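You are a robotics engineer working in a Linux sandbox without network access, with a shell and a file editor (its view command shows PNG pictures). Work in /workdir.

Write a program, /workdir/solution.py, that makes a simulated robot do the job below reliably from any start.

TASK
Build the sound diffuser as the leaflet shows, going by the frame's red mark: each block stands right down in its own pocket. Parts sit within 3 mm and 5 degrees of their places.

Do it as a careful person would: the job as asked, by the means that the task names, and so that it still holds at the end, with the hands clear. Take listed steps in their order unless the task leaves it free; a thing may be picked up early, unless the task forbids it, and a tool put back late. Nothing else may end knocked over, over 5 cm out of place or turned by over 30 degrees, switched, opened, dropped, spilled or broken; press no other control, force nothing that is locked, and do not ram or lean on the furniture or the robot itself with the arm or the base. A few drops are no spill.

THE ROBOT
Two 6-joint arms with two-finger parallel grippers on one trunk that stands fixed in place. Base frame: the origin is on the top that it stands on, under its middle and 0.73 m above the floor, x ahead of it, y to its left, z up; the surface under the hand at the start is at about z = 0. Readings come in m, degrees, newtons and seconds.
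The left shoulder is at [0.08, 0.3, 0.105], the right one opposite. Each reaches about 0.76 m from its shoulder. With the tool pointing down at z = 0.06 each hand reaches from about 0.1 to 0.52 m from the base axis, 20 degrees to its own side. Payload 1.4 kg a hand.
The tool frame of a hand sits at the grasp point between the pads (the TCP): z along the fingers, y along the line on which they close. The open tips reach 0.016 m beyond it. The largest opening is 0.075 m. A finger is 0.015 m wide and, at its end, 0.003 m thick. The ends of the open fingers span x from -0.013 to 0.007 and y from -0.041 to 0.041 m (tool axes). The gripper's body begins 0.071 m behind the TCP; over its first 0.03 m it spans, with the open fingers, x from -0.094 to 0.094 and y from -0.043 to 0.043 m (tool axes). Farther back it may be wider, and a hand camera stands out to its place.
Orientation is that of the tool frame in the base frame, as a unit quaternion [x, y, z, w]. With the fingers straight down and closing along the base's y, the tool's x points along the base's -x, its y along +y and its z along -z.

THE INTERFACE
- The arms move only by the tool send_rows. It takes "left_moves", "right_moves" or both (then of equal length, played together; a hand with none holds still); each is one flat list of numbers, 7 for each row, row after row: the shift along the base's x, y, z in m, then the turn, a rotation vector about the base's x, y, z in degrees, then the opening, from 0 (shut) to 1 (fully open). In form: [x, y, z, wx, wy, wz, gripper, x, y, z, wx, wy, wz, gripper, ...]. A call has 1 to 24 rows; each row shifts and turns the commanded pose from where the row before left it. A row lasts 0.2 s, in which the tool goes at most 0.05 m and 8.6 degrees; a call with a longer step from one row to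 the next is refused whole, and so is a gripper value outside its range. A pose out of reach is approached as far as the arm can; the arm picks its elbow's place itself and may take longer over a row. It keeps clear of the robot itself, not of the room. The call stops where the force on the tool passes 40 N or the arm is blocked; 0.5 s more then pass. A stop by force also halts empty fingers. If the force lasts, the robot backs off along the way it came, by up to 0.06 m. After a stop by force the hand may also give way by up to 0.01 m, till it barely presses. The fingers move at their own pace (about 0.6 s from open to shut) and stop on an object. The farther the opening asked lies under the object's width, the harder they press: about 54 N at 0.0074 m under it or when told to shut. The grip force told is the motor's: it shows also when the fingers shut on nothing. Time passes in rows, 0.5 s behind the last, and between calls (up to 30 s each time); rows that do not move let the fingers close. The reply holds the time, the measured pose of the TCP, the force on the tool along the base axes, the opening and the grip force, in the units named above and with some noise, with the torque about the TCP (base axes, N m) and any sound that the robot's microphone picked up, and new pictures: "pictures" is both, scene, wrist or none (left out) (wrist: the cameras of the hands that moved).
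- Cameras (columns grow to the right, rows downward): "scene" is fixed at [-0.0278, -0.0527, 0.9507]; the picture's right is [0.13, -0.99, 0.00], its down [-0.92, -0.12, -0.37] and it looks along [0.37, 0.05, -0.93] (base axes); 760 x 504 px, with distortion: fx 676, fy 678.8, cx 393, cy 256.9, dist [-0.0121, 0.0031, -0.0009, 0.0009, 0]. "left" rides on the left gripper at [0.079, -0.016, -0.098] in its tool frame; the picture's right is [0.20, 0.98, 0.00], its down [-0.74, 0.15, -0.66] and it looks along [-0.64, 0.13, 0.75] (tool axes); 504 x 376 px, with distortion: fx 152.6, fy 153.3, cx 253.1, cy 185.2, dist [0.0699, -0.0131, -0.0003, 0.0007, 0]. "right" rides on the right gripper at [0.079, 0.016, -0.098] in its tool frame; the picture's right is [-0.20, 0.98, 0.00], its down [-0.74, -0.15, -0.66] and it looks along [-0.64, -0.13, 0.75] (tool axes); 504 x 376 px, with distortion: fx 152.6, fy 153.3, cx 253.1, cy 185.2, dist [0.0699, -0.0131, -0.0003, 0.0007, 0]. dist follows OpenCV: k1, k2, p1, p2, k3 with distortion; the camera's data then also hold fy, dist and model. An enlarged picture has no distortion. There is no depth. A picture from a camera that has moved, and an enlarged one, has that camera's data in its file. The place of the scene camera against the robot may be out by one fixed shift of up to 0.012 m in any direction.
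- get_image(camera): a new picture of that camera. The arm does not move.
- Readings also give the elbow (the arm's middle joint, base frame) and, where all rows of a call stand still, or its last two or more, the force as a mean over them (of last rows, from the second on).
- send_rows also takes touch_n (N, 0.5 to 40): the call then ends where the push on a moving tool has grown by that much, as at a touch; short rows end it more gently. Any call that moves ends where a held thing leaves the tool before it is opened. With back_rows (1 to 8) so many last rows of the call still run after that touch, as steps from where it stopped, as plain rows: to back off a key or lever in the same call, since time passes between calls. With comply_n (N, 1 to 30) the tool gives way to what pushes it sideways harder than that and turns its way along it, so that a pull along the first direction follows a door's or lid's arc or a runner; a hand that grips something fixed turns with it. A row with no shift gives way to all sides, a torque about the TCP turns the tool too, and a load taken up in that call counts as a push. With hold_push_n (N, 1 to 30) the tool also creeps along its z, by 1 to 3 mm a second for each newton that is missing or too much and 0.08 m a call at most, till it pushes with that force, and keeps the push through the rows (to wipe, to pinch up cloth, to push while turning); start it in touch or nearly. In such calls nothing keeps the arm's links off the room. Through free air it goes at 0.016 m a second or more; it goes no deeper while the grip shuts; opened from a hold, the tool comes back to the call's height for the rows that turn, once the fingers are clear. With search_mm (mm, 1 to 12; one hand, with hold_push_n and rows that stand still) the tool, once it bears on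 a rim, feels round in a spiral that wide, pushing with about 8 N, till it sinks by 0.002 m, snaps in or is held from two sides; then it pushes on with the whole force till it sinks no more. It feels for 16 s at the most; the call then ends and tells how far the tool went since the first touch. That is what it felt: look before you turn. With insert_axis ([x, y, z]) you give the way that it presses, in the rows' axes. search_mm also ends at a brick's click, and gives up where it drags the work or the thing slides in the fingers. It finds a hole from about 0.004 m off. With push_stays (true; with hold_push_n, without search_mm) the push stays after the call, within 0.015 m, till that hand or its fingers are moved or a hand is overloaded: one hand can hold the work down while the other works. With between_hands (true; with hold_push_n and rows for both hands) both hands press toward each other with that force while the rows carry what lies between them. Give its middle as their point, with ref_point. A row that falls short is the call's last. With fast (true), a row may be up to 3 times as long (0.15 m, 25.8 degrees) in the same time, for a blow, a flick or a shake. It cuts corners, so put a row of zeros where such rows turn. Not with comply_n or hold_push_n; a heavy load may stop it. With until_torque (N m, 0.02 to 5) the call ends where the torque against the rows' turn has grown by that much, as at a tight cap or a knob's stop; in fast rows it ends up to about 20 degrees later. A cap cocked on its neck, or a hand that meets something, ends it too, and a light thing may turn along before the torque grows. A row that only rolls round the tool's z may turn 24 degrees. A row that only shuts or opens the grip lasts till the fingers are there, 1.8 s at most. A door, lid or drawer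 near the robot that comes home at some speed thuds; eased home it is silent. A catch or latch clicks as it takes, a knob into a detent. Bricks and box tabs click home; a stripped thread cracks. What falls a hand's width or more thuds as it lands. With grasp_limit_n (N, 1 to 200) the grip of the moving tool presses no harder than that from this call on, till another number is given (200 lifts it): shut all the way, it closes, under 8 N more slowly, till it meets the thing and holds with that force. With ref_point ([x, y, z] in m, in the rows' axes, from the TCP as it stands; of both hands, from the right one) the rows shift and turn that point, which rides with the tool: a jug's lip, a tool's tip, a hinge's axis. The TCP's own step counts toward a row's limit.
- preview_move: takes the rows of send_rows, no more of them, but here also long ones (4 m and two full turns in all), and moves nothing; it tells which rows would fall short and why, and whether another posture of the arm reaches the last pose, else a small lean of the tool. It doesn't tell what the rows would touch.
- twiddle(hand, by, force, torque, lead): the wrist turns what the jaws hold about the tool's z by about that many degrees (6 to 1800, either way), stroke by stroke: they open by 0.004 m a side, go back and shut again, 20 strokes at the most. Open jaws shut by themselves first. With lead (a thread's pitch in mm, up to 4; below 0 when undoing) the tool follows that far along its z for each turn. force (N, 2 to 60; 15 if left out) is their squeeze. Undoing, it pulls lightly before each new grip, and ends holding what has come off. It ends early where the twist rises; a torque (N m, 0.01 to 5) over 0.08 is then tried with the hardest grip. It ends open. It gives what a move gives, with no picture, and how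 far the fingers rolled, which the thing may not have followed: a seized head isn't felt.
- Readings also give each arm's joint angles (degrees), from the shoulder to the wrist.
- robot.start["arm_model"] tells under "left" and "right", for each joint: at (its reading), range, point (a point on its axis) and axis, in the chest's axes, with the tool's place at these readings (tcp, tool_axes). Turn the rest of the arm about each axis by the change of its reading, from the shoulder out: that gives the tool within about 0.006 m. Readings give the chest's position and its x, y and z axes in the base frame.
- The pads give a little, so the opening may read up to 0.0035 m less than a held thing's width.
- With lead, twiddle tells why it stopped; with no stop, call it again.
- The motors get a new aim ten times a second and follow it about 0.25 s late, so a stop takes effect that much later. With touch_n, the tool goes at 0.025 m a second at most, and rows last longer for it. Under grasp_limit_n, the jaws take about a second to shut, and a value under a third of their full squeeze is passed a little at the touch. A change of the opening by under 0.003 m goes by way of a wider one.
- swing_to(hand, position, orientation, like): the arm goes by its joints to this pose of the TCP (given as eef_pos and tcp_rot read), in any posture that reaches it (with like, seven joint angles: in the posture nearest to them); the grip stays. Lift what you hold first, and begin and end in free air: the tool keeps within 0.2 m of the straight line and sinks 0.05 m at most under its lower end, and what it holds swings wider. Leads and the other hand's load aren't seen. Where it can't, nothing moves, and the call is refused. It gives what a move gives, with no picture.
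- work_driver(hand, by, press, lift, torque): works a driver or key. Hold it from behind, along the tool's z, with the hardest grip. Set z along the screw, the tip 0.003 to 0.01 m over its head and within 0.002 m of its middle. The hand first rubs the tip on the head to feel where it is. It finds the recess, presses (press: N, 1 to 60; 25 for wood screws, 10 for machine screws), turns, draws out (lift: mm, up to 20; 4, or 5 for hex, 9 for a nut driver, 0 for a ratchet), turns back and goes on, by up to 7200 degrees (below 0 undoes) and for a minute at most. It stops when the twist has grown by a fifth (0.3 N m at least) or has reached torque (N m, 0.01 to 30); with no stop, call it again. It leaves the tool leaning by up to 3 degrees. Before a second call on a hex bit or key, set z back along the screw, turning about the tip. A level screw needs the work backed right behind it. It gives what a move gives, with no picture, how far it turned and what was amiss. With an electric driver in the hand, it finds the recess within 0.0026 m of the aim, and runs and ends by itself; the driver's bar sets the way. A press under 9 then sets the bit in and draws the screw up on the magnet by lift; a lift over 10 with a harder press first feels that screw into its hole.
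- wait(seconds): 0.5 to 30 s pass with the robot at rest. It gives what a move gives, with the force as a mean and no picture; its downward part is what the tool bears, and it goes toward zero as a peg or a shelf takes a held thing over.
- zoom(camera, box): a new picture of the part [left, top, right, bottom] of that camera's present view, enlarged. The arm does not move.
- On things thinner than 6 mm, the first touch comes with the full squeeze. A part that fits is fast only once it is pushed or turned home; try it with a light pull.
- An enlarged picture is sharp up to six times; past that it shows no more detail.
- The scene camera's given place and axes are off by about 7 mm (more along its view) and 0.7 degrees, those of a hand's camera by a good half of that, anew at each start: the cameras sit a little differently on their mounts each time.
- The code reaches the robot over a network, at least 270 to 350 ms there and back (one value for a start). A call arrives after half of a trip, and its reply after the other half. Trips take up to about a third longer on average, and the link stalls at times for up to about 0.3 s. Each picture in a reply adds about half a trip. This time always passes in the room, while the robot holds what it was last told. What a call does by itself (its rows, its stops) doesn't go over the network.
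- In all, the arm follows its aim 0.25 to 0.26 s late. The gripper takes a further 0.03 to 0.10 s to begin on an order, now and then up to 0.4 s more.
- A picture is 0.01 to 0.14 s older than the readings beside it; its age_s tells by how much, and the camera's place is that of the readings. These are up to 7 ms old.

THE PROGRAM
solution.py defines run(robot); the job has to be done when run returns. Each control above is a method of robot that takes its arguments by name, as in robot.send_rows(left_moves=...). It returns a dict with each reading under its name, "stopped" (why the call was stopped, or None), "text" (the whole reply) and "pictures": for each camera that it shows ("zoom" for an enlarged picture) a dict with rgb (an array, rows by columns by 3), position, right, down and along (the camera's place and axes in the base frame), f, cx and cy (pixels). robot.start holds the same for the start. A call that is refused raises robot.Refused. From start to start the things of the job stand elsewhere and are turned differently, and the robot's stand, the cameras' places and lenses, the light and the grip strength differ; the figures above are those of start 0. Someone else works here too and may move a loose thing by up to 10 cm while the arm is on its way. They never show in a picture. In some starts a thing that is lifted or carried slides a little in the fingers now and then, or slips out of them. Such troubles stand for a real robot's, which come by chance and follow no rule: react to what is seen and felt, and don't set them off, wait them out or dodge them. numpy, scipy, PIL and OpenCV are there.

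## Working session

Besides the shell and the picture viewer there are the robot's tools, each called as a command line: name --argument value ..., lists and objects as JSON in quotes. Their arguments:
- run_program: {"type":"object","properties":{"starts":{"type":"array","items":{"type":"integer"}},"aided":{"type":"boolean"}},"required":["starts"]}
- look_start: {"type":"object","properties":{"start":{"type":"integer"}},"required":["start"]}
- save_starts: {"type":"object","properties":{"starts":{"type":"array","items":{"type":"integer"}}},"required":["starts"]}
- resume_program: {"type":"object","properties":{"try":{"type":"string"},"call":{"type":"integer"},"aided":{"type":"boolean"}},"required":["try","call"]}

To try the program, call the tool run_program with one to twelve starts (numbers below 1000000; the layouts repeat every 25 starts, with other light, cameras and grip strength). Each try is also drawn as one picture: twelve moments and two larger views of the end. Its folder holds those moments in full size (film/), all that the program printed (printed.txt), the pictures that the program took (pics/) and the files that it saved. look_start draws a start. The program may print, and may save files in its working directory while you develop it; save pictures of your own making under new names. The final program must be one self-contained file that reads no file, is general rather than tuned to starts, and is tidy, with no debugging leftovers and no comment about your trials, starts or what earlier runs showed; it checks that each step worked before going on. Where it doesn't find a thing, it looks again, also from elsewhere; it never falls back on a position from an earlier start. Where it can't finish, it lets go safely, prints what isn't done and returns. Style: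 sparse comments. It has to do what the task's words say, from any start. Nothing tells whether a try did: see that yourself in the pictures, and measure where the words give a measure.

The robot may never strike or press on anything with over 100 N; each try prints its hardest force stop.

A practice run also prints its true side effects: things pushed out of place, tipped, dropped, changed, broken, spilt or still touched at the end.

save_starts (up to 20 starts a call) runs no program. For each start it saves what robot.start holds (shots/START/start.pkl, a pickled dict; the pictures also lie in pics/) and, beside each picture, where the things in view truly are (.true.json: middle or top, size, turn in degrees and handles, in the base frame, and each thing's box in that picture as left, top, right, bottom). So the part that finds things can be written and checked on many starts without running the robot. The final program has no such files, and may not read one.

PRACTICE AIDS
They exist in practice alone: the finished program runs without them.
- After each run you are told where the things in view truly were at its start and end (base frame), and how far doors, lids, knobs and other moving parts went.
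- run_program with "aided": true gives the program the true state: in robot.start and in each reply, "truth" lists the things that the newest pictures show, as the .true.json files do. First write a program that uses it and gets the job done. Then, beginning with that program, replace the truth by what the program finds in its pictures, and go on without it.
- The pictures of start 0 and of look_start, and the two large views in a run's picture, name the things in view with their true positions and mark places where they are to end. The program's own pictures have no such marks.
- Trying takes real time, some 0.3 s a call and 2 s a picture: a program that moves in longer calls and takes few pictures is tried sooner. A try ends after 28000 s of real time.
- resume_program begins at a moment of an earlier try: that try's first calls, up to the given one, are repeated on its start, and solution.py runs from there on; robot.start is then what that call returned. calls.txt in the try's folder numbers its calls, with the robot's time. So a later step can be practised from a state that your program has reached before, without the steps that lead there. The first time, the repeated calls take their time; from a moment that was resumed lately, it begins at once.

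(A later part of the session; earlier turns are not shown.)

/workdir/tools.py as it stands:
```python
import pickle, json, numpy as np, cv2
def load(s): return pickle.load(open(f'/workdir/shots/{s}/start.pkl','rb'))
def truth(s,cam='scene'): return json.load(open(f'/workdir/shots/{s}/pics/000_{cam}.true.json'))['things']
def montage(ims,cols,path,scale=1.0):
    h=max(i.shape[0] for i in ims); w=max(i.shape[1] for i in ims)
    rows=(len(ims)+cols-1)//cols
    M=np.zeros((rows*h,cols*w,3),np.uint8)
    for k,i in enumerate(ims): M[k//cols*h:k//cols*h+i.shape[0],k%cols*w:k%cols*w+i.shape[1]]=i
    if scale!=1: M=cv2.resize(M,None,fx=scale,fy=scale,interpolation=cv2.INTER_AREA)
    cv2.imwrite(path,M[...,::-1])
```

View /workdir/tmp/m0.png

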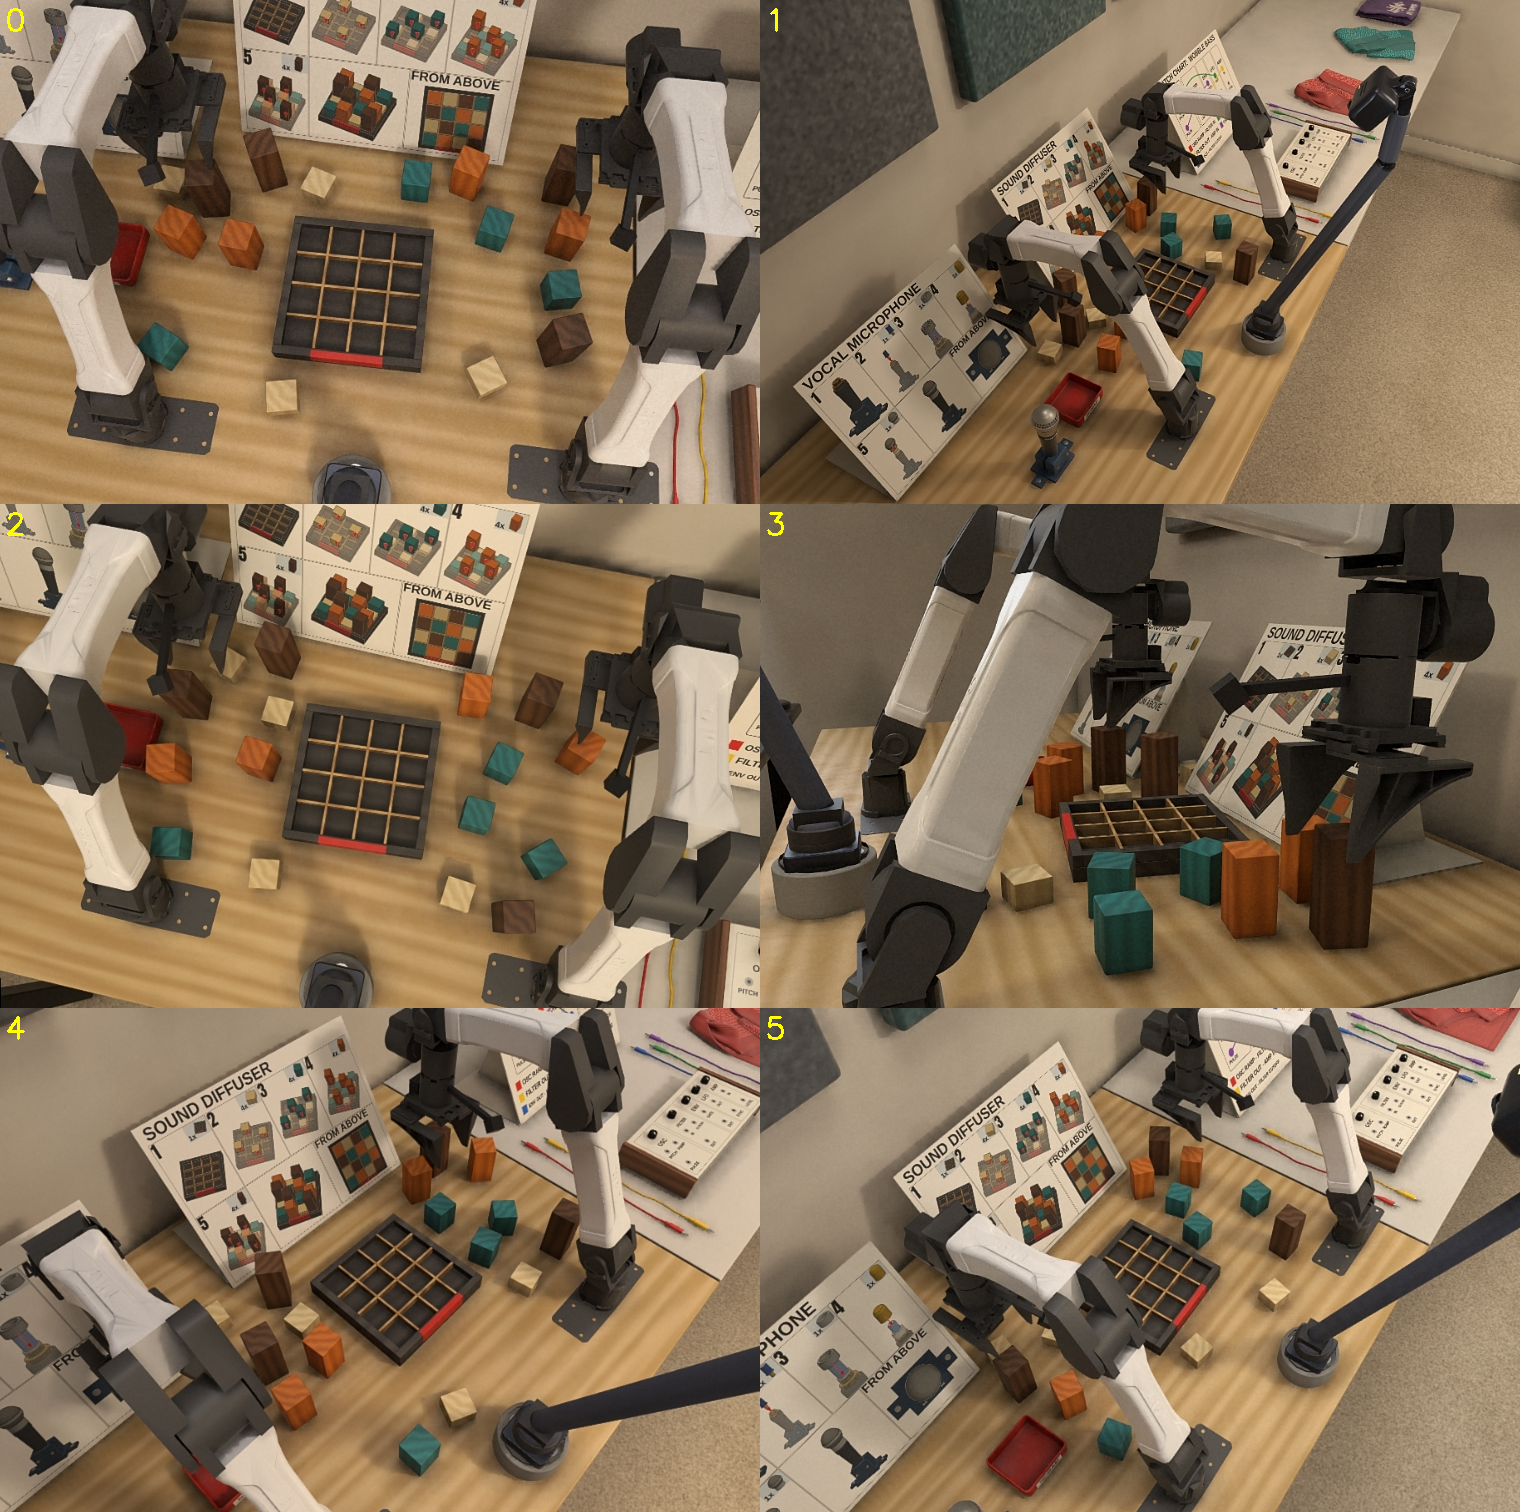

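View /workdir/tmp/m6.png

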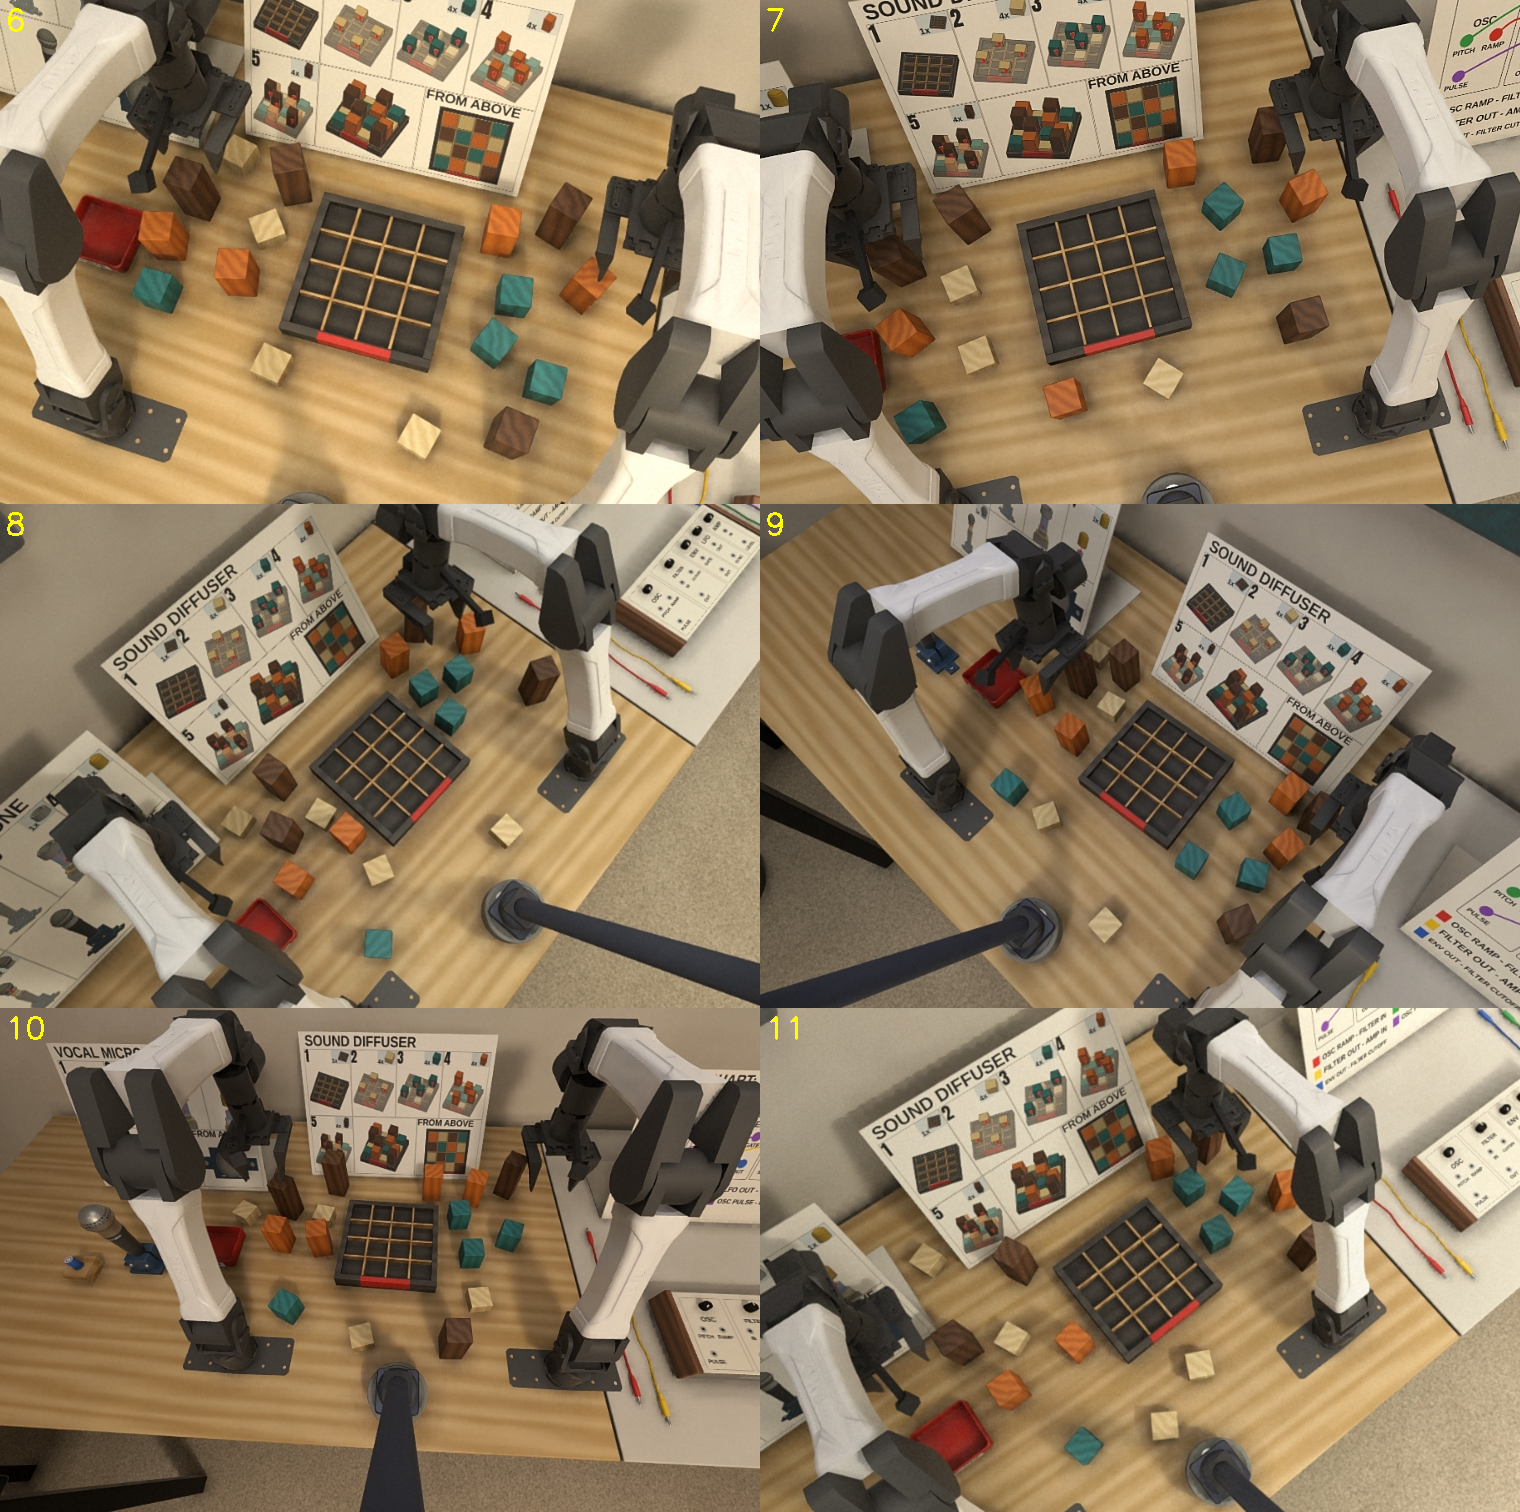

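View /workdir/tmp/m12.png

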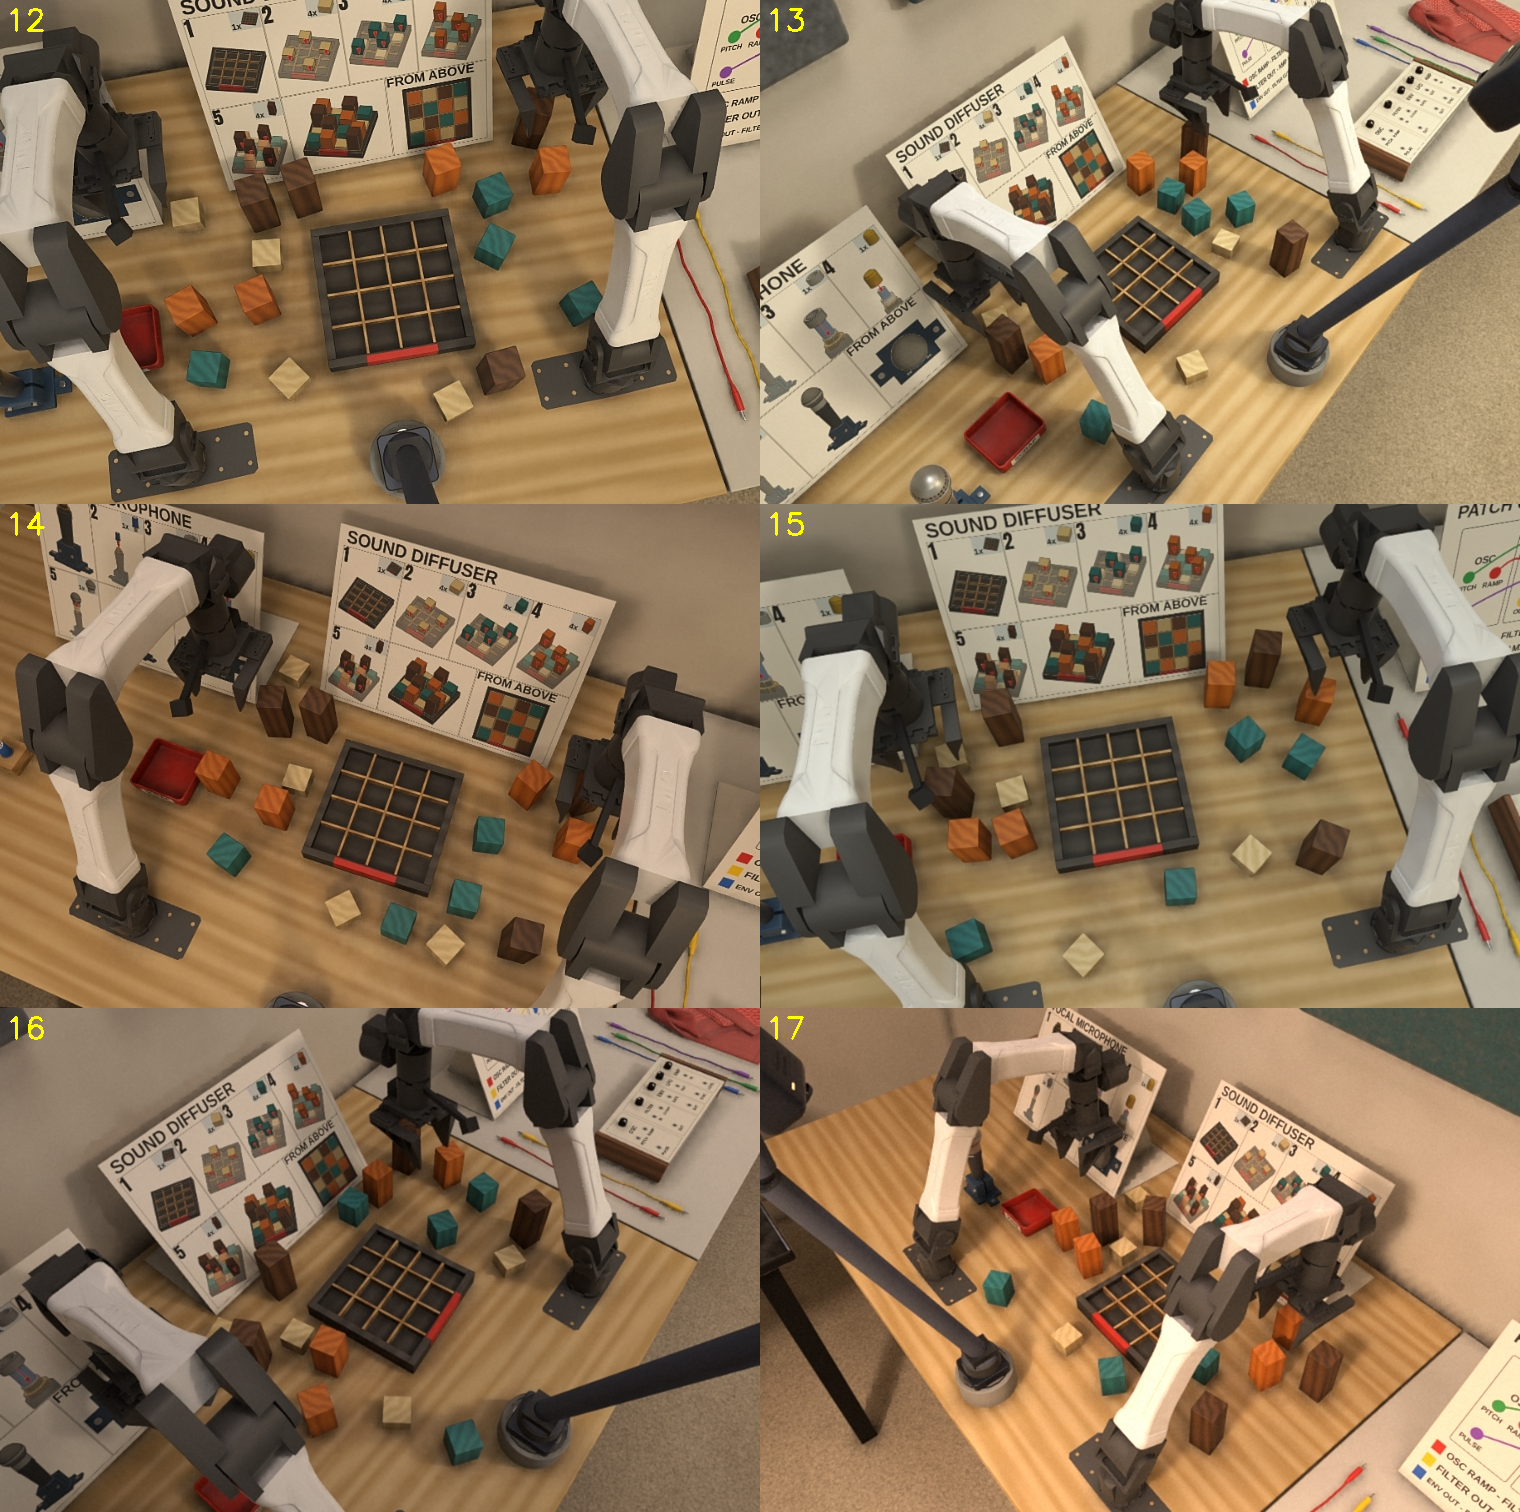

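View /workdir/tmp/m18.png

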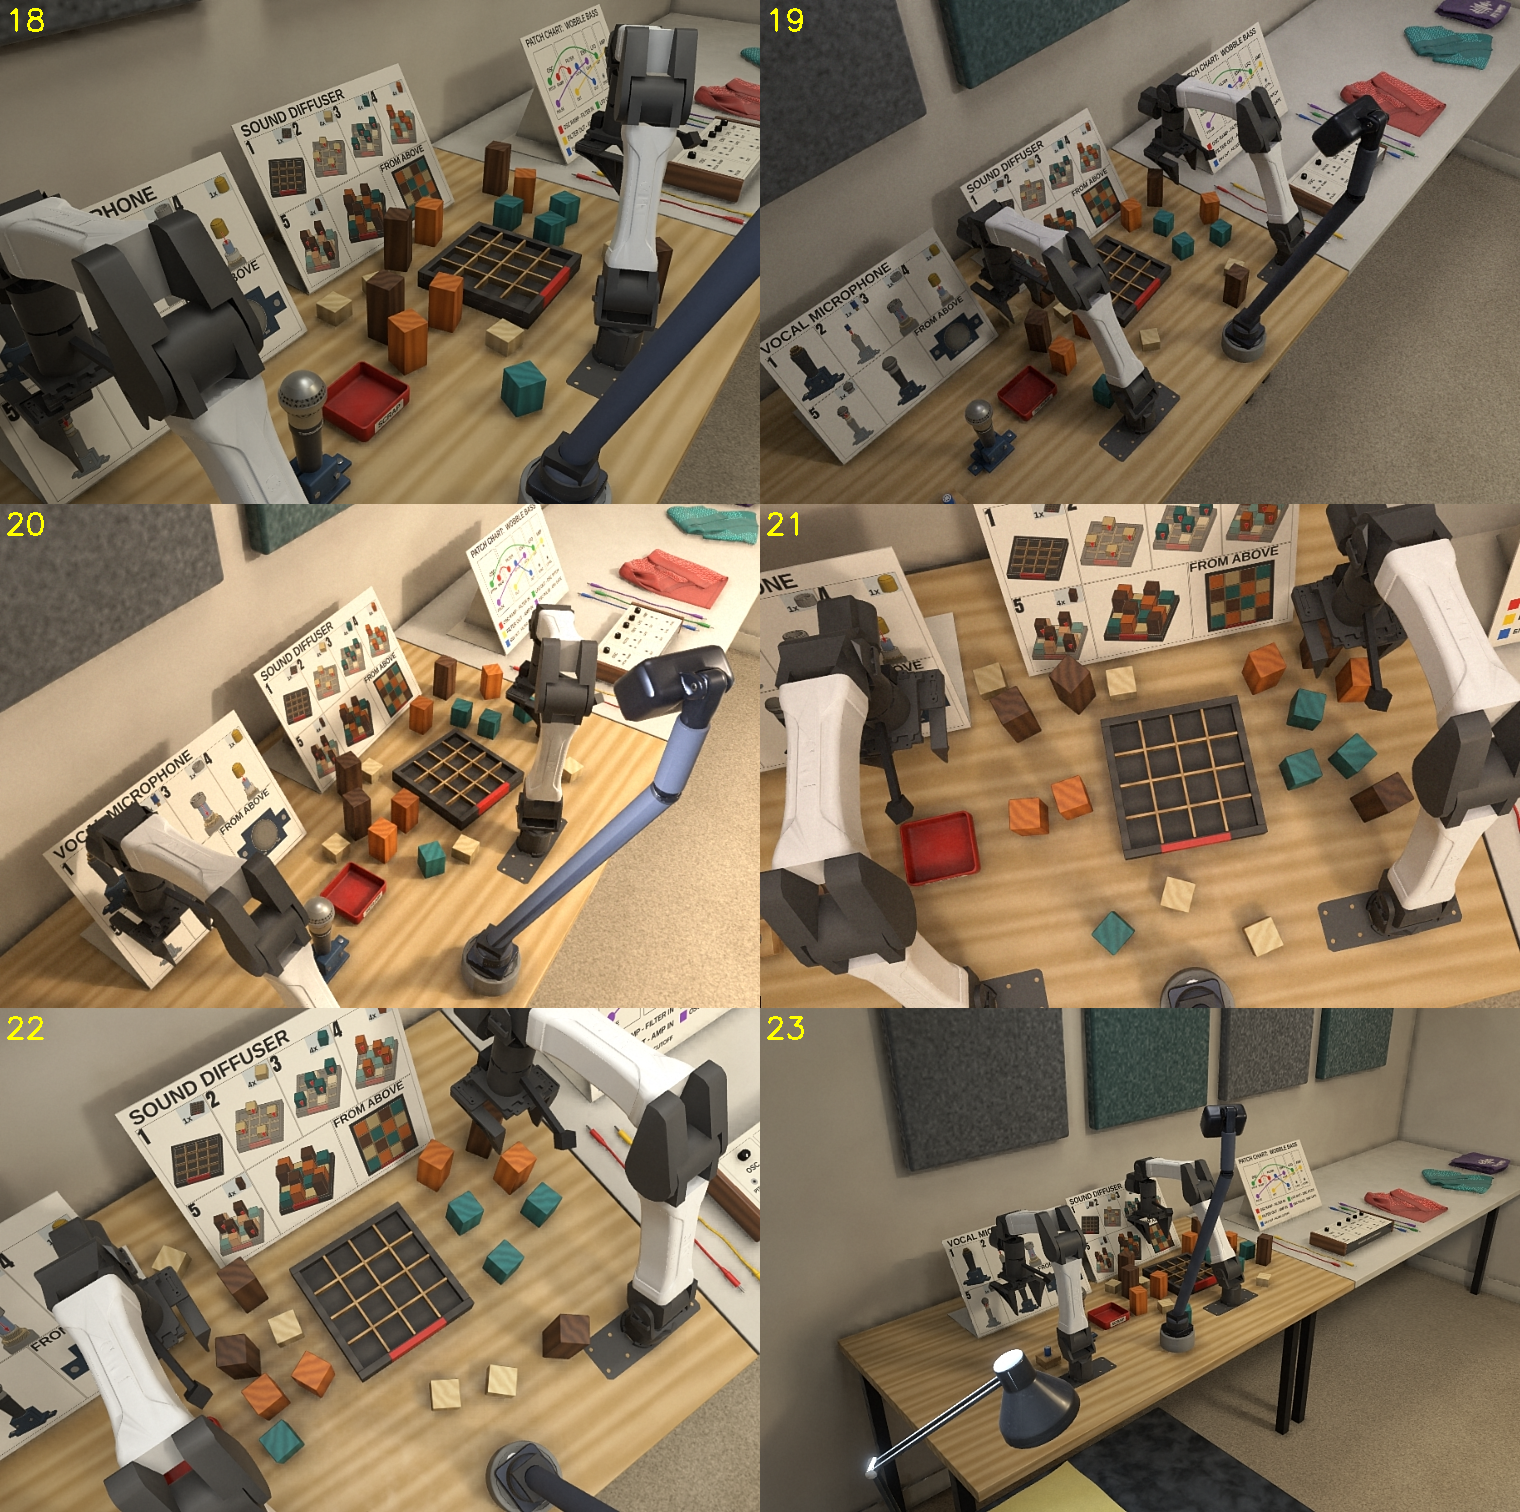

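```bash
cd /workdir; python3 -c "
from tools import *
box={0:(415,80,500,160),2:(405,85,490,170),6:(425,105,520,190),7:(345,70,430,150),12:(395,75,480,150),14:(465,180,555,260),15:(375,105,455,180),21:(440,55,525,135),22:(345,105,425,190),9:(495,200,595,290),10:(420,115,475,170),11:(310,90,390,170)}
ims=[]
for s,b in box.items():
    im=load(s)['pictures']['scene']['rgb'][b[1]:b[3],b[0]:b[2]]
    im=cv2.resize(im,(350,350),interpolation=cv2.INTER_CUBIC); cv2.putText(im,str(s),(5,30),0,1,(255,255,0),2); ims.append(im)
montage(ims,4,'tmp/a.png')
import matplotlib
" ; python3 -c "
from tools import *
ims=[]
for s in range(25):
    im=np.full((330,470,3),255,np.uint8)
    P=lambda x,y:(int(180-y*400),int(290-x*400))
    T={}
    for c in ['scene','left','right']:
        for t in truth(s,c): T[tuple(t['centre'])]=t
    for t in T.values():
        a=np.radians(t['yaw']);R=np.array([[np.cos(a),-np.sin(a)],[np.sin(a),np.cos(a)]])
        q=np.array([[1,1],[1,-1],[-1,-1],[-1,1]])*np.array(t['size'][:2])/2@R.T+t['centre'][:2]
        col={'short block':(220,200,120),'medium block':(0,150,150),'long block':(250,120,0),'extra long block':(90,40,20),'diffuser frame':(60,60,60)}.get(t['name'],(255,0,255))
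        cv2.fillPoly(im,[np.array([P(*p) for p in q])],col)
    for y in(.3,-.3): cv2.circle(im,P(.06,y),14,(0,0,255),1)
    cv2.circle(im,P(0,0),14,(0,0,255),1)
    cv2.putText(im,f'{s} n={len(T)}',(5,20),0,.6,(0,0,0),2); cv2.rectangle(im,(0,0),(469,329),(0,0,0)); ims.append(im)
montage(ims,4,'tmp/b.png',0.85)
"
```

```text
Traceback (most recent call last):
  File "<string>", line 9, in <module>
    import matplotlib
ModuleNotFoundError: No module named 'matplotlib'
```

View /workdir/tmp/a.png

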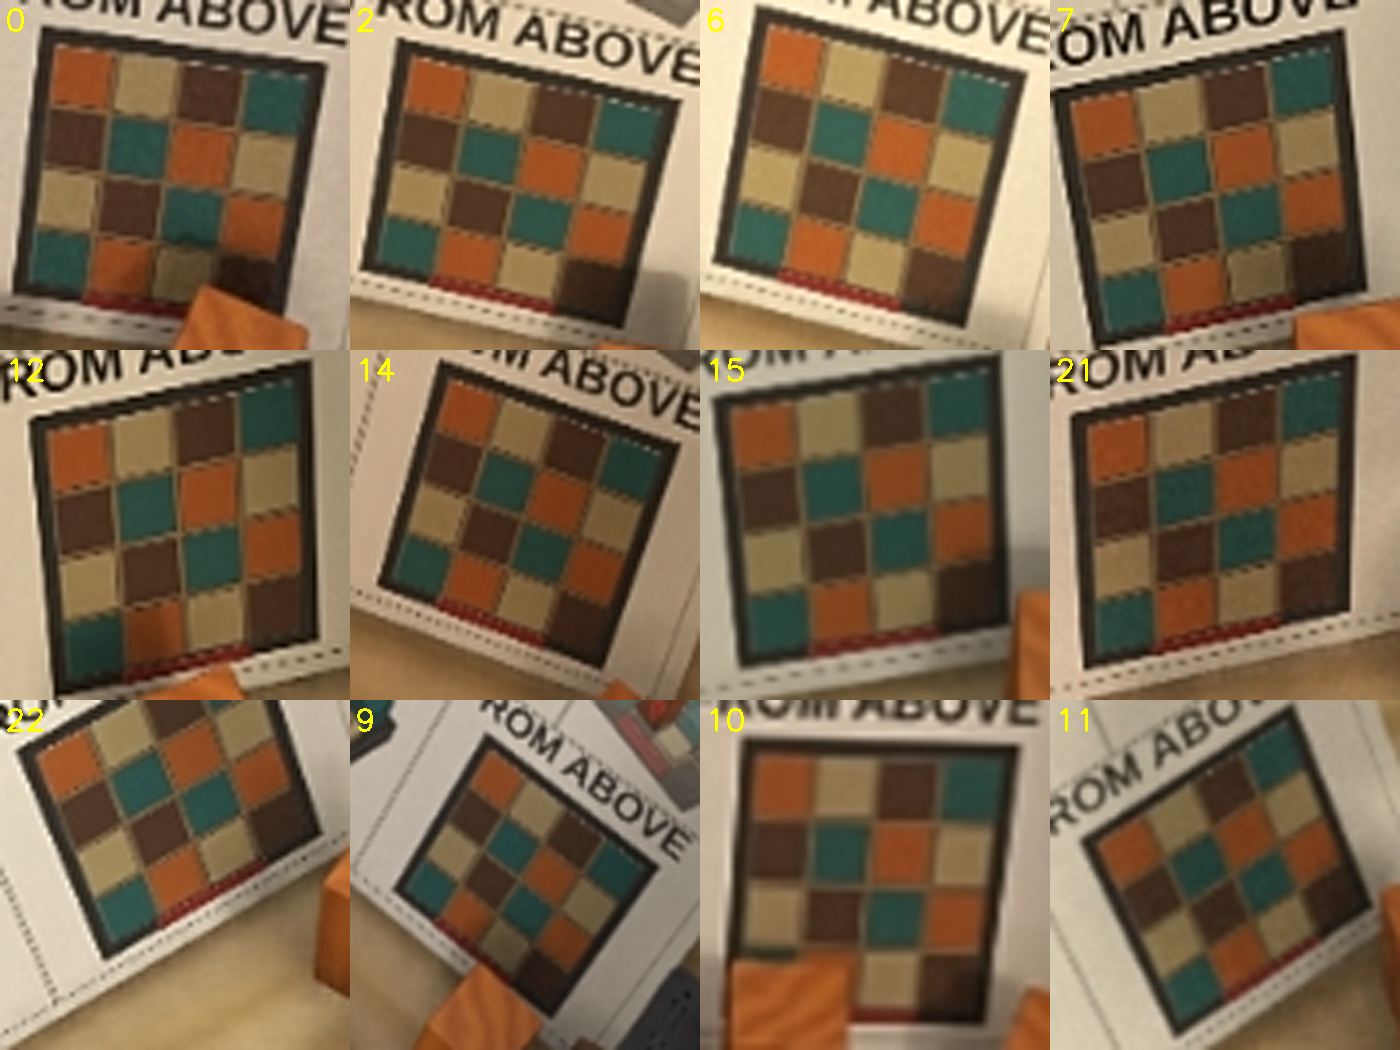

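View /workdir/tmp/b.png

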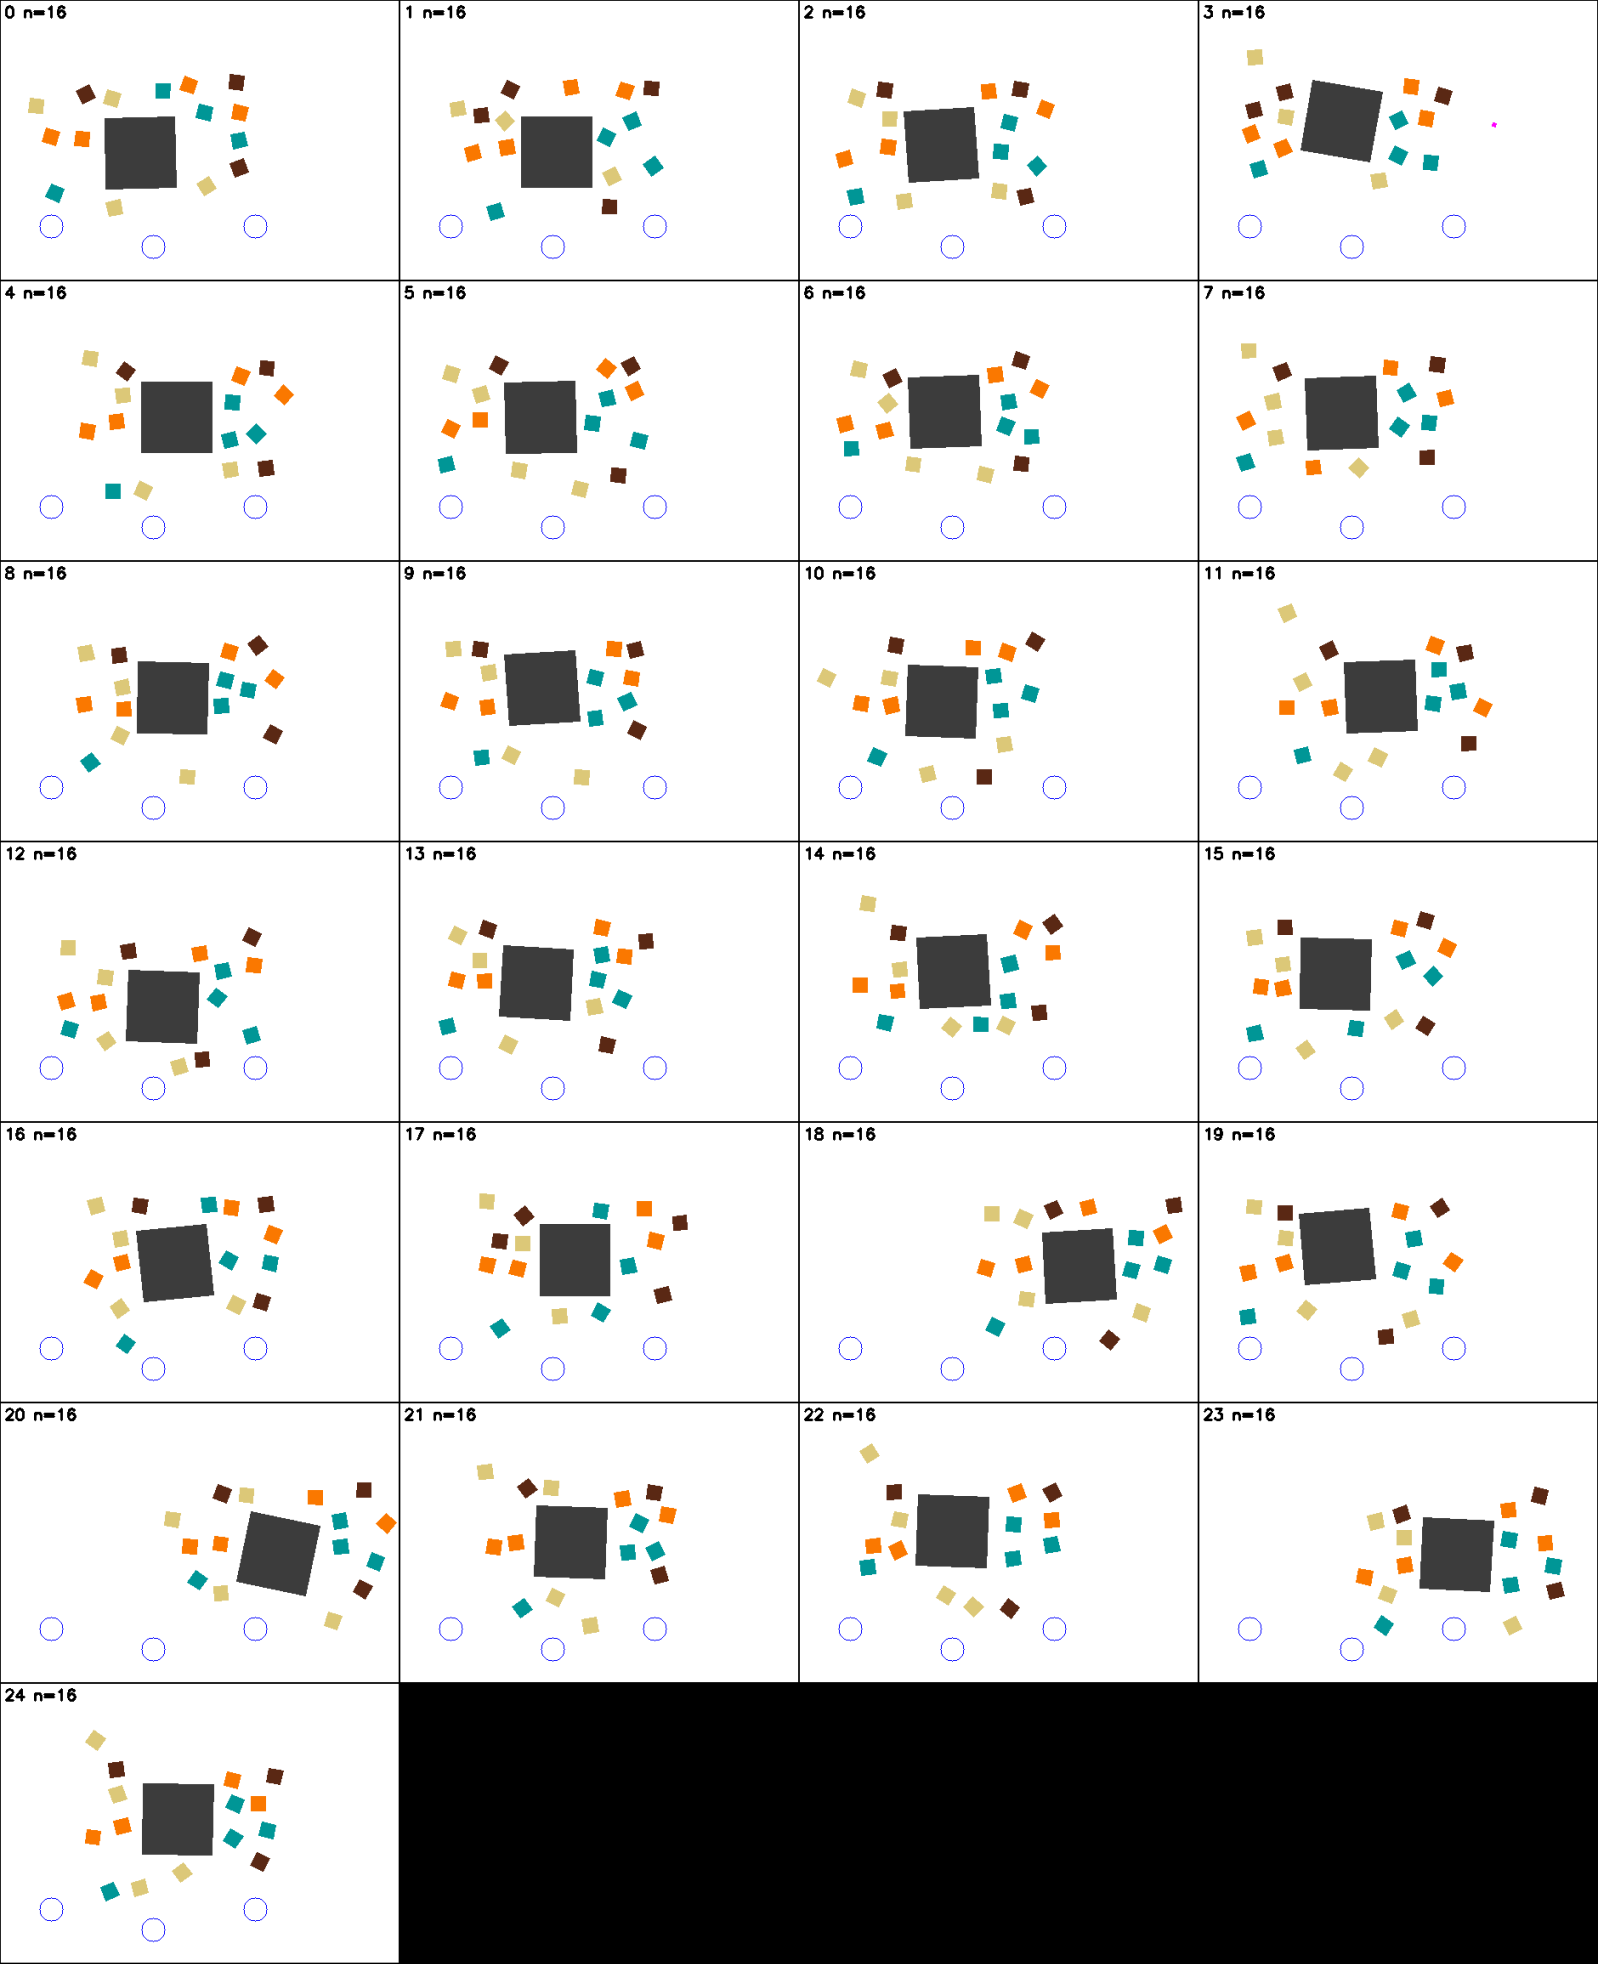

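```bash
cd /workdir; python3 -c "
from tools import *
from scipy.spatial.transform import Rotation as Rot
np.set_printoptions(precision=3,suppress=True,linewidth=200)
for s in range(0,33):
    d=load(s)
    for h in ['left']:
        p=d['pictures'][h]; R=Rot.from_quat(d[h+'_tcp_rot']).as_matrix()
        print(s,h,np.array(d[h+'_eef_pos']),R.T@(p['position']-d[h+'_eef_pos']),R.T@p['along'],p['f'],p['rgb'].shape,p['dist'],p['model'], d['chest position'])
"
cat > solution.py <<'E'
import numpy as np, pickle, time
from scipy.spatial.transform import Rotation as Rot
LOG=[]
def run(robot):
    st=robot.start
    cmd={h:(np.array(st[h+'_eef_pos']),Rot.from_quat(st[h+'_tcp_rot'])) for h in('left','right')}
    DOWN=Rot.from_quat([0,1,0,0])
    def rec(tag,r):
        LOG.append((tag,r)); return r
    def go(h,p,yaw=0,g=1,pics=None,tag=''):
        p=np.array(p,float);R=Rot.from_euler('z',yaw,degrees=True)*DOWN
        d=p-cmd[h][0]; w=(R*cmd[h][1].inv()).as_rotvec(degrees=True)
        n=int(max(np.ceil(np.linalg.norm(d)/.04),np.ceil(np.linalg.norm(w)/8),1))
        rows=[*(d/n),*(w/n),g]*n+[0,0,0,0,0,0,g]*2
        kw={h+'_moves':[float(x) for x in rows]}
        if pics: kw['pictures']=pics
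        r=robot.send_rows(**kw); cmd[h]=(p,R)
        print(tag,h,p,yaw,'->',np.round((np.array(r[h+'_eef_pos'])-p)*1000,1),np.round((Rot.from_quat(r[h+'_tcp_rot'])*R.inv()).as_rotvec(degrees=True),1),r[h+'_ft_force'],r['time'],r['stopped'])
        return rec(tag,r)
    go('left',[.35,.3,.25]); r=go('right',[.35,-.3,.25]); print(r['text'])
    rec('zs',robot.zoom(camera='scene',box=[260,205,450,380]))
    r=rec('zl',robot.zoom(camera='scene',box=[230,0,540,170])); print(r['text']); print({k:v for k,v in r['pictures']['zoom'].items() if k!='rgb'})
    go('left',[.33,.04,.2],pics='wrist',tag='a')
    go('left',[.30,.04,.12],pics='wrist',tag='b')
    r=rec('zb',robot.zoom(camera='left',box=[126,20,378,208])); print({k:v for k,v in r['pictures']['zoom'].items() if k!='rgb'})
    go('left',[.28,.04,.075],pics='wrist',tag='c')
    rec('zc',robot.zoom(camera='left',box=[126,50,378,238]))
    go('left',[.28,.04,.075],g=0.55,pics='both',tag='d')
    go('left',[.28,.04,.075],g=0,pics='wrist',tag='e')
    go('left',[.28,.04,.16],yaw=-45,pics='wrist',tag='f')
    go('left',[.28,.04,.16],yaw=-90,pics='wrist',tag='g')
    go('left',[.28,.04,.16],yaw=-135,pics='wrist',tag='h')
    go('left',[.28,.04,.16],yaw=0,pics='wrist',tag='i')
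    go('left',[.35,.3,.25])
    go('right',[.30,.04,.2],pics='wrist',tag='j')
    go('right',[.30,.04,.12],pics='wrist',tag='k')
    go('right',[.28,.04,.16],yaw=90,pics='wrist',tag='l')
    print(robot.preview_move(right_moves=[0.4,0,0,0,0,0,1])['text'])
    pickle.dump(LOG,open('log.pkl','wb'))
E
```

```text
0 left [0.397 0.297 0.124] [ 0.079 -0.016 -0.096] [-0.642  0.132  0.755] 152.6 (376, 504, 3) [ 0.07  -0.013 -0.     0.001  0.   ] radial [-0.0001, 0.0, 0.1049]
1 left [0.399 0.297 0.117] [ 0.079 -0.017 -0.097] [-0.643  0.133  0.754] 152.6 (376, 504, 3) [ 0.07  -0.013 -0.     0.001  0.   ] radial [-0.0002, -0.0, 0.105]
2 left [0.397 0.297 0.111] [ 0.078 -0.016 -0.097] [-0.642  0.134  0.755] 152.6 (376, 504, 3) [ 0.07  -0.013 -0.     0.001  0.   ] radial [0.0, 0.0001, 0.1048]
3 left [0.398 0.297 0.125] [ 0.079 -0.016 -0.097] [-0.642  0.133  0.755] 152.6 (376, 504, 3) [ 0.07  -0.013 -0.     0.001  0.   ] radial [0.0, -0.0, 0.105]
4 left [0.397 0.297 0.108] [ 0.078 -0.017 -0.096] [-0.643  0.134  0.754] 152.6 (376, 504, 3) [ 0.07  -0.013 -0.     0.001  0.   ] radial [0.0001, -0.0001, 0.105]
5 left [0.397 0.297 0.128] [ 0.078 -0.017 -0.097] [-0.643  0.132  0.754] 152.6 (376, 504, 3) [ 0.07  -0.013 -0.     0.001  0.   ] radial [0.0001, -0.0001, 0.1051]
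6 left [0.397 0.298 0.116] [ 0.079 -0.017 -0.096] [-0.644  0.135  0.753] 152.6 (376, 504, 3) [ 0.07  -0.013 -0.     0.001  0.   ] radial [0.0, 0.0, 0.105]
7 left [0.398 0.297 0.113] [ 0.079 -0.016 -0.096] [-0.643  0.133  0.754] 152.6 (376, 504, 3) [ 0.07  -0.013 -0.     0.001  0.   ] radial [0.0, -0.0001, 0.1048]
8 left [0.397 0.297 0.114] [ 0.079 -0.016 -0.097] [-0.642  0.132  0.755] 152.6 (376, 504, 3) [ 0.07  -0.013 -0.     0.001  0.   ] radial [-0.0002, -0.0, 0.1051]
9 left [0.308 0.297 0.117] [ 0.079 -0.016 -0.096] [-0.644  0.132  0.754] 152.6 (376, 504, 3) [ 0.07  -0.013 -0.     0.001  0.   ] radial [-0.0001, -0.0001, 0.1049]
10 left [0.397 0.297 0.124] [ 0.078 -0.017 -0.097] [-0.643  0.135  0.754] 152.6 (376, 504, 3) [ 0.07  -0.013 -0.     0.001  0.   ] radial [-0.0001, 0.0001, 0.105]
11 left [0.397 0.297 0.113] [ 0.079 -0.016 -0.096] [-0.641  0.133  0.756] 152.6 (376, 504, 3) [ 0.07  -0.013 -0.     0.001  0.   ] radial [-0.0001, 0.0, 0.105]
12 left [0.397 0.297 0.114] [ 0.078 -0.016 -0.097] [-0.643  0.132  0.755] 152.6 (376, 504, 3) [ 0.07  -0.013 -0.     0.001  0.   ] radial [-0.0001, 0.0001, 0.105]
13 left [0.398 0.297 0.113] [ 0.079 -0.017 -0.097] [-0.643  0.135  0.754] 152.6 (376, 504, 3) [ 0.07  -0.013 -0.     0.001  0.   ] radial [-0.0, 0.0001, 0.1048]
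14 left [0.397 0.297 0.126] [ 0.078 -0.017 -0.097] [-0.644  0.134  0.753] 152.6 (376, 504, 3) [ 0.07  -0.013 -0.     0.001  0.   ] radial [-0.0, 0.0001, 0.1049]
15 left [0.399 0.297 0.118] [ 0.079 -0.016 -0.097] [-0.643  0.134  0.755] 152.6 (376, 504, 3) [ 0.07  -0.013 -0.     0.001  0.   ] radial [0.0001, 0.0001, 0.1051]
16 left [0.397 0.297 0.113] [ 0.078 -0.017 -0.097] [-0.644  0.133  0.753] 152.6 (376, 504, 3) [ 0.07  -0.013 -0.     0.001  0.   ] radial [-0.0001, -0.0, 0.1049]
17 left [0.397 0.297 0.105] [ 0.078 -0.016 -0.097] [-0.642  0.134  0.755] 152.6 (376, 504, 3) [ 0.07  -0.013 -0.     0.001  0.   ] radial [-0.0001, -0.0, 0.1048]
18 left [0.398 0.297 0.114] [ 0.079 -0.016 -0.096] [-0.644  0.133  0.753] 152.6 (376, 504, 3) [ 0.07  -0.013 -0.     0.001  0.   ] radial [-0.0001, 0.0001, 0.1049]
19 left [0.397 0.297 0.115] [ 0.079 -0.016 -0.097] [-0.643  0.135  0.754] 152.6 (376, 504, 3) [ 0.07  -0.013 -0.     0.001  0.   ] radial [-0.0001, -0.0, 0.105]
20 left [0.397 0.297 0.13 ] [ 0.079 -0.016 -0.097] [-0.643  0.132  0.755] 152.6 (376, 504, 3) [ 0.07  -0.013 -0.     0.001  0.   ] radial [0.0001, -0.0, 0.1051]
21 left [0.396 0.297 0.114] [ 0.078 -0.017 -0.097] [-0.643  0.135  0.754] 152.6 (376, 504, 3) [ 0.07  -0.013 -0.     0.001  0.   ] radial [-0.0001, 0.0, 0.105]
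22 left [0.397 0.297 0.114] [ 0.078 -0.016 -0.097] [-0.644  0.133  0.754] 152.6 (376, 504, 3) [ 0.07  -0.013 -0.     0.001  0.   ] radial [-0.0, 0.0001, 0.1051]
23 left [0.305 0.297 0.112] [ 0.078 -0.015 -0.096] [-0.642  0.133  0.755] 152.6 (376, 504, 3) [ 0.07  -0.013 -0.     0.001  0.   ] radial [-0.0001, -0.0001, 0.105]
24 left [0.399 0.297 0.115] [ 0.078 -0.016 -0.096] [-0.643  0.133  0.754] 152.6 (376, 504, 3) [ 0.07  -0.013 -0.     0.001  0.   ] radial [0.0001, 0.0001, 0.1051]
25 left [0.398 0.297 0.124] [ 0.078 -0.016 -0.097] [-0.642  0.133  0.755] 152.6 (376, 504, 3) [ 0.07  -0.013 -0.     0.001  0.   ] radial [0.0001, -0.0001, 0.1052]
26 left [0.399 0.297 0.117] [ 0.079 -0.017 -0.097] [-0.641  0.136  0.755] 152.6 (376, 504, 3) [ 0.07  -0.013 -0.     0.001  0.   ] radial [-0.0001, -0.0, 0.1049]
27 left [0.397 0.297 0.111] [ 0.079 -0.017 -0.096] [-0.641  0.133  0.756] 152.6 (376, 504, 3) [ 0.07  -0.013 -0.     0.001  0.   ] radial [-0.0001, 0.0, 0.1051]
28 left [0.398 0.297 0.125] [ 0.078 -0.016 -0.097] [-0.642  0.133  0.755] 152.6 (376, 504, 3) [ 0.07  -0.013 -0.     0.001  0.   ] radial [-0.0, -0.0, 0.1051]
29 left [0.397 0.297 0.108] [ 0.078 -0.017 -0.097] [-0.643  0.136  0.754] 152.6 (376, 504, 3) [ 0.07  -0.013 -0.     0.001  0.   ] radial [-0.0, -0.0001, 0.105]
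30 left [0.397 0.297 0.127] [ 0.078 -0.017 -0.097] [-0.642  0.133  0.755] 152.6 (376, 504, 3) [ 0.07  -0.013 -0.     0.001  0.   ] radial [0.0, 0.0, 0.105]
31 left [0.397 0.298 0.116] [ 0.079 -0.016 -0.096] [-0.642  0.135  0.754] 152.6 (376, 504, 3) [ 0.07  -0.013 -0.     0.001  0.   ] radial [-0.0001, 0.0002, 0.1051]
32 left [0.398 0.297 0.113] [ 0.079 -0.017 -0.097] [-0.643  0.134  0.754] 152.6 (376, 504, 3) [ 0.07  -0.013 -0.     0.001  0.   ] radial [-0.0, -0.0, 0.105]
```

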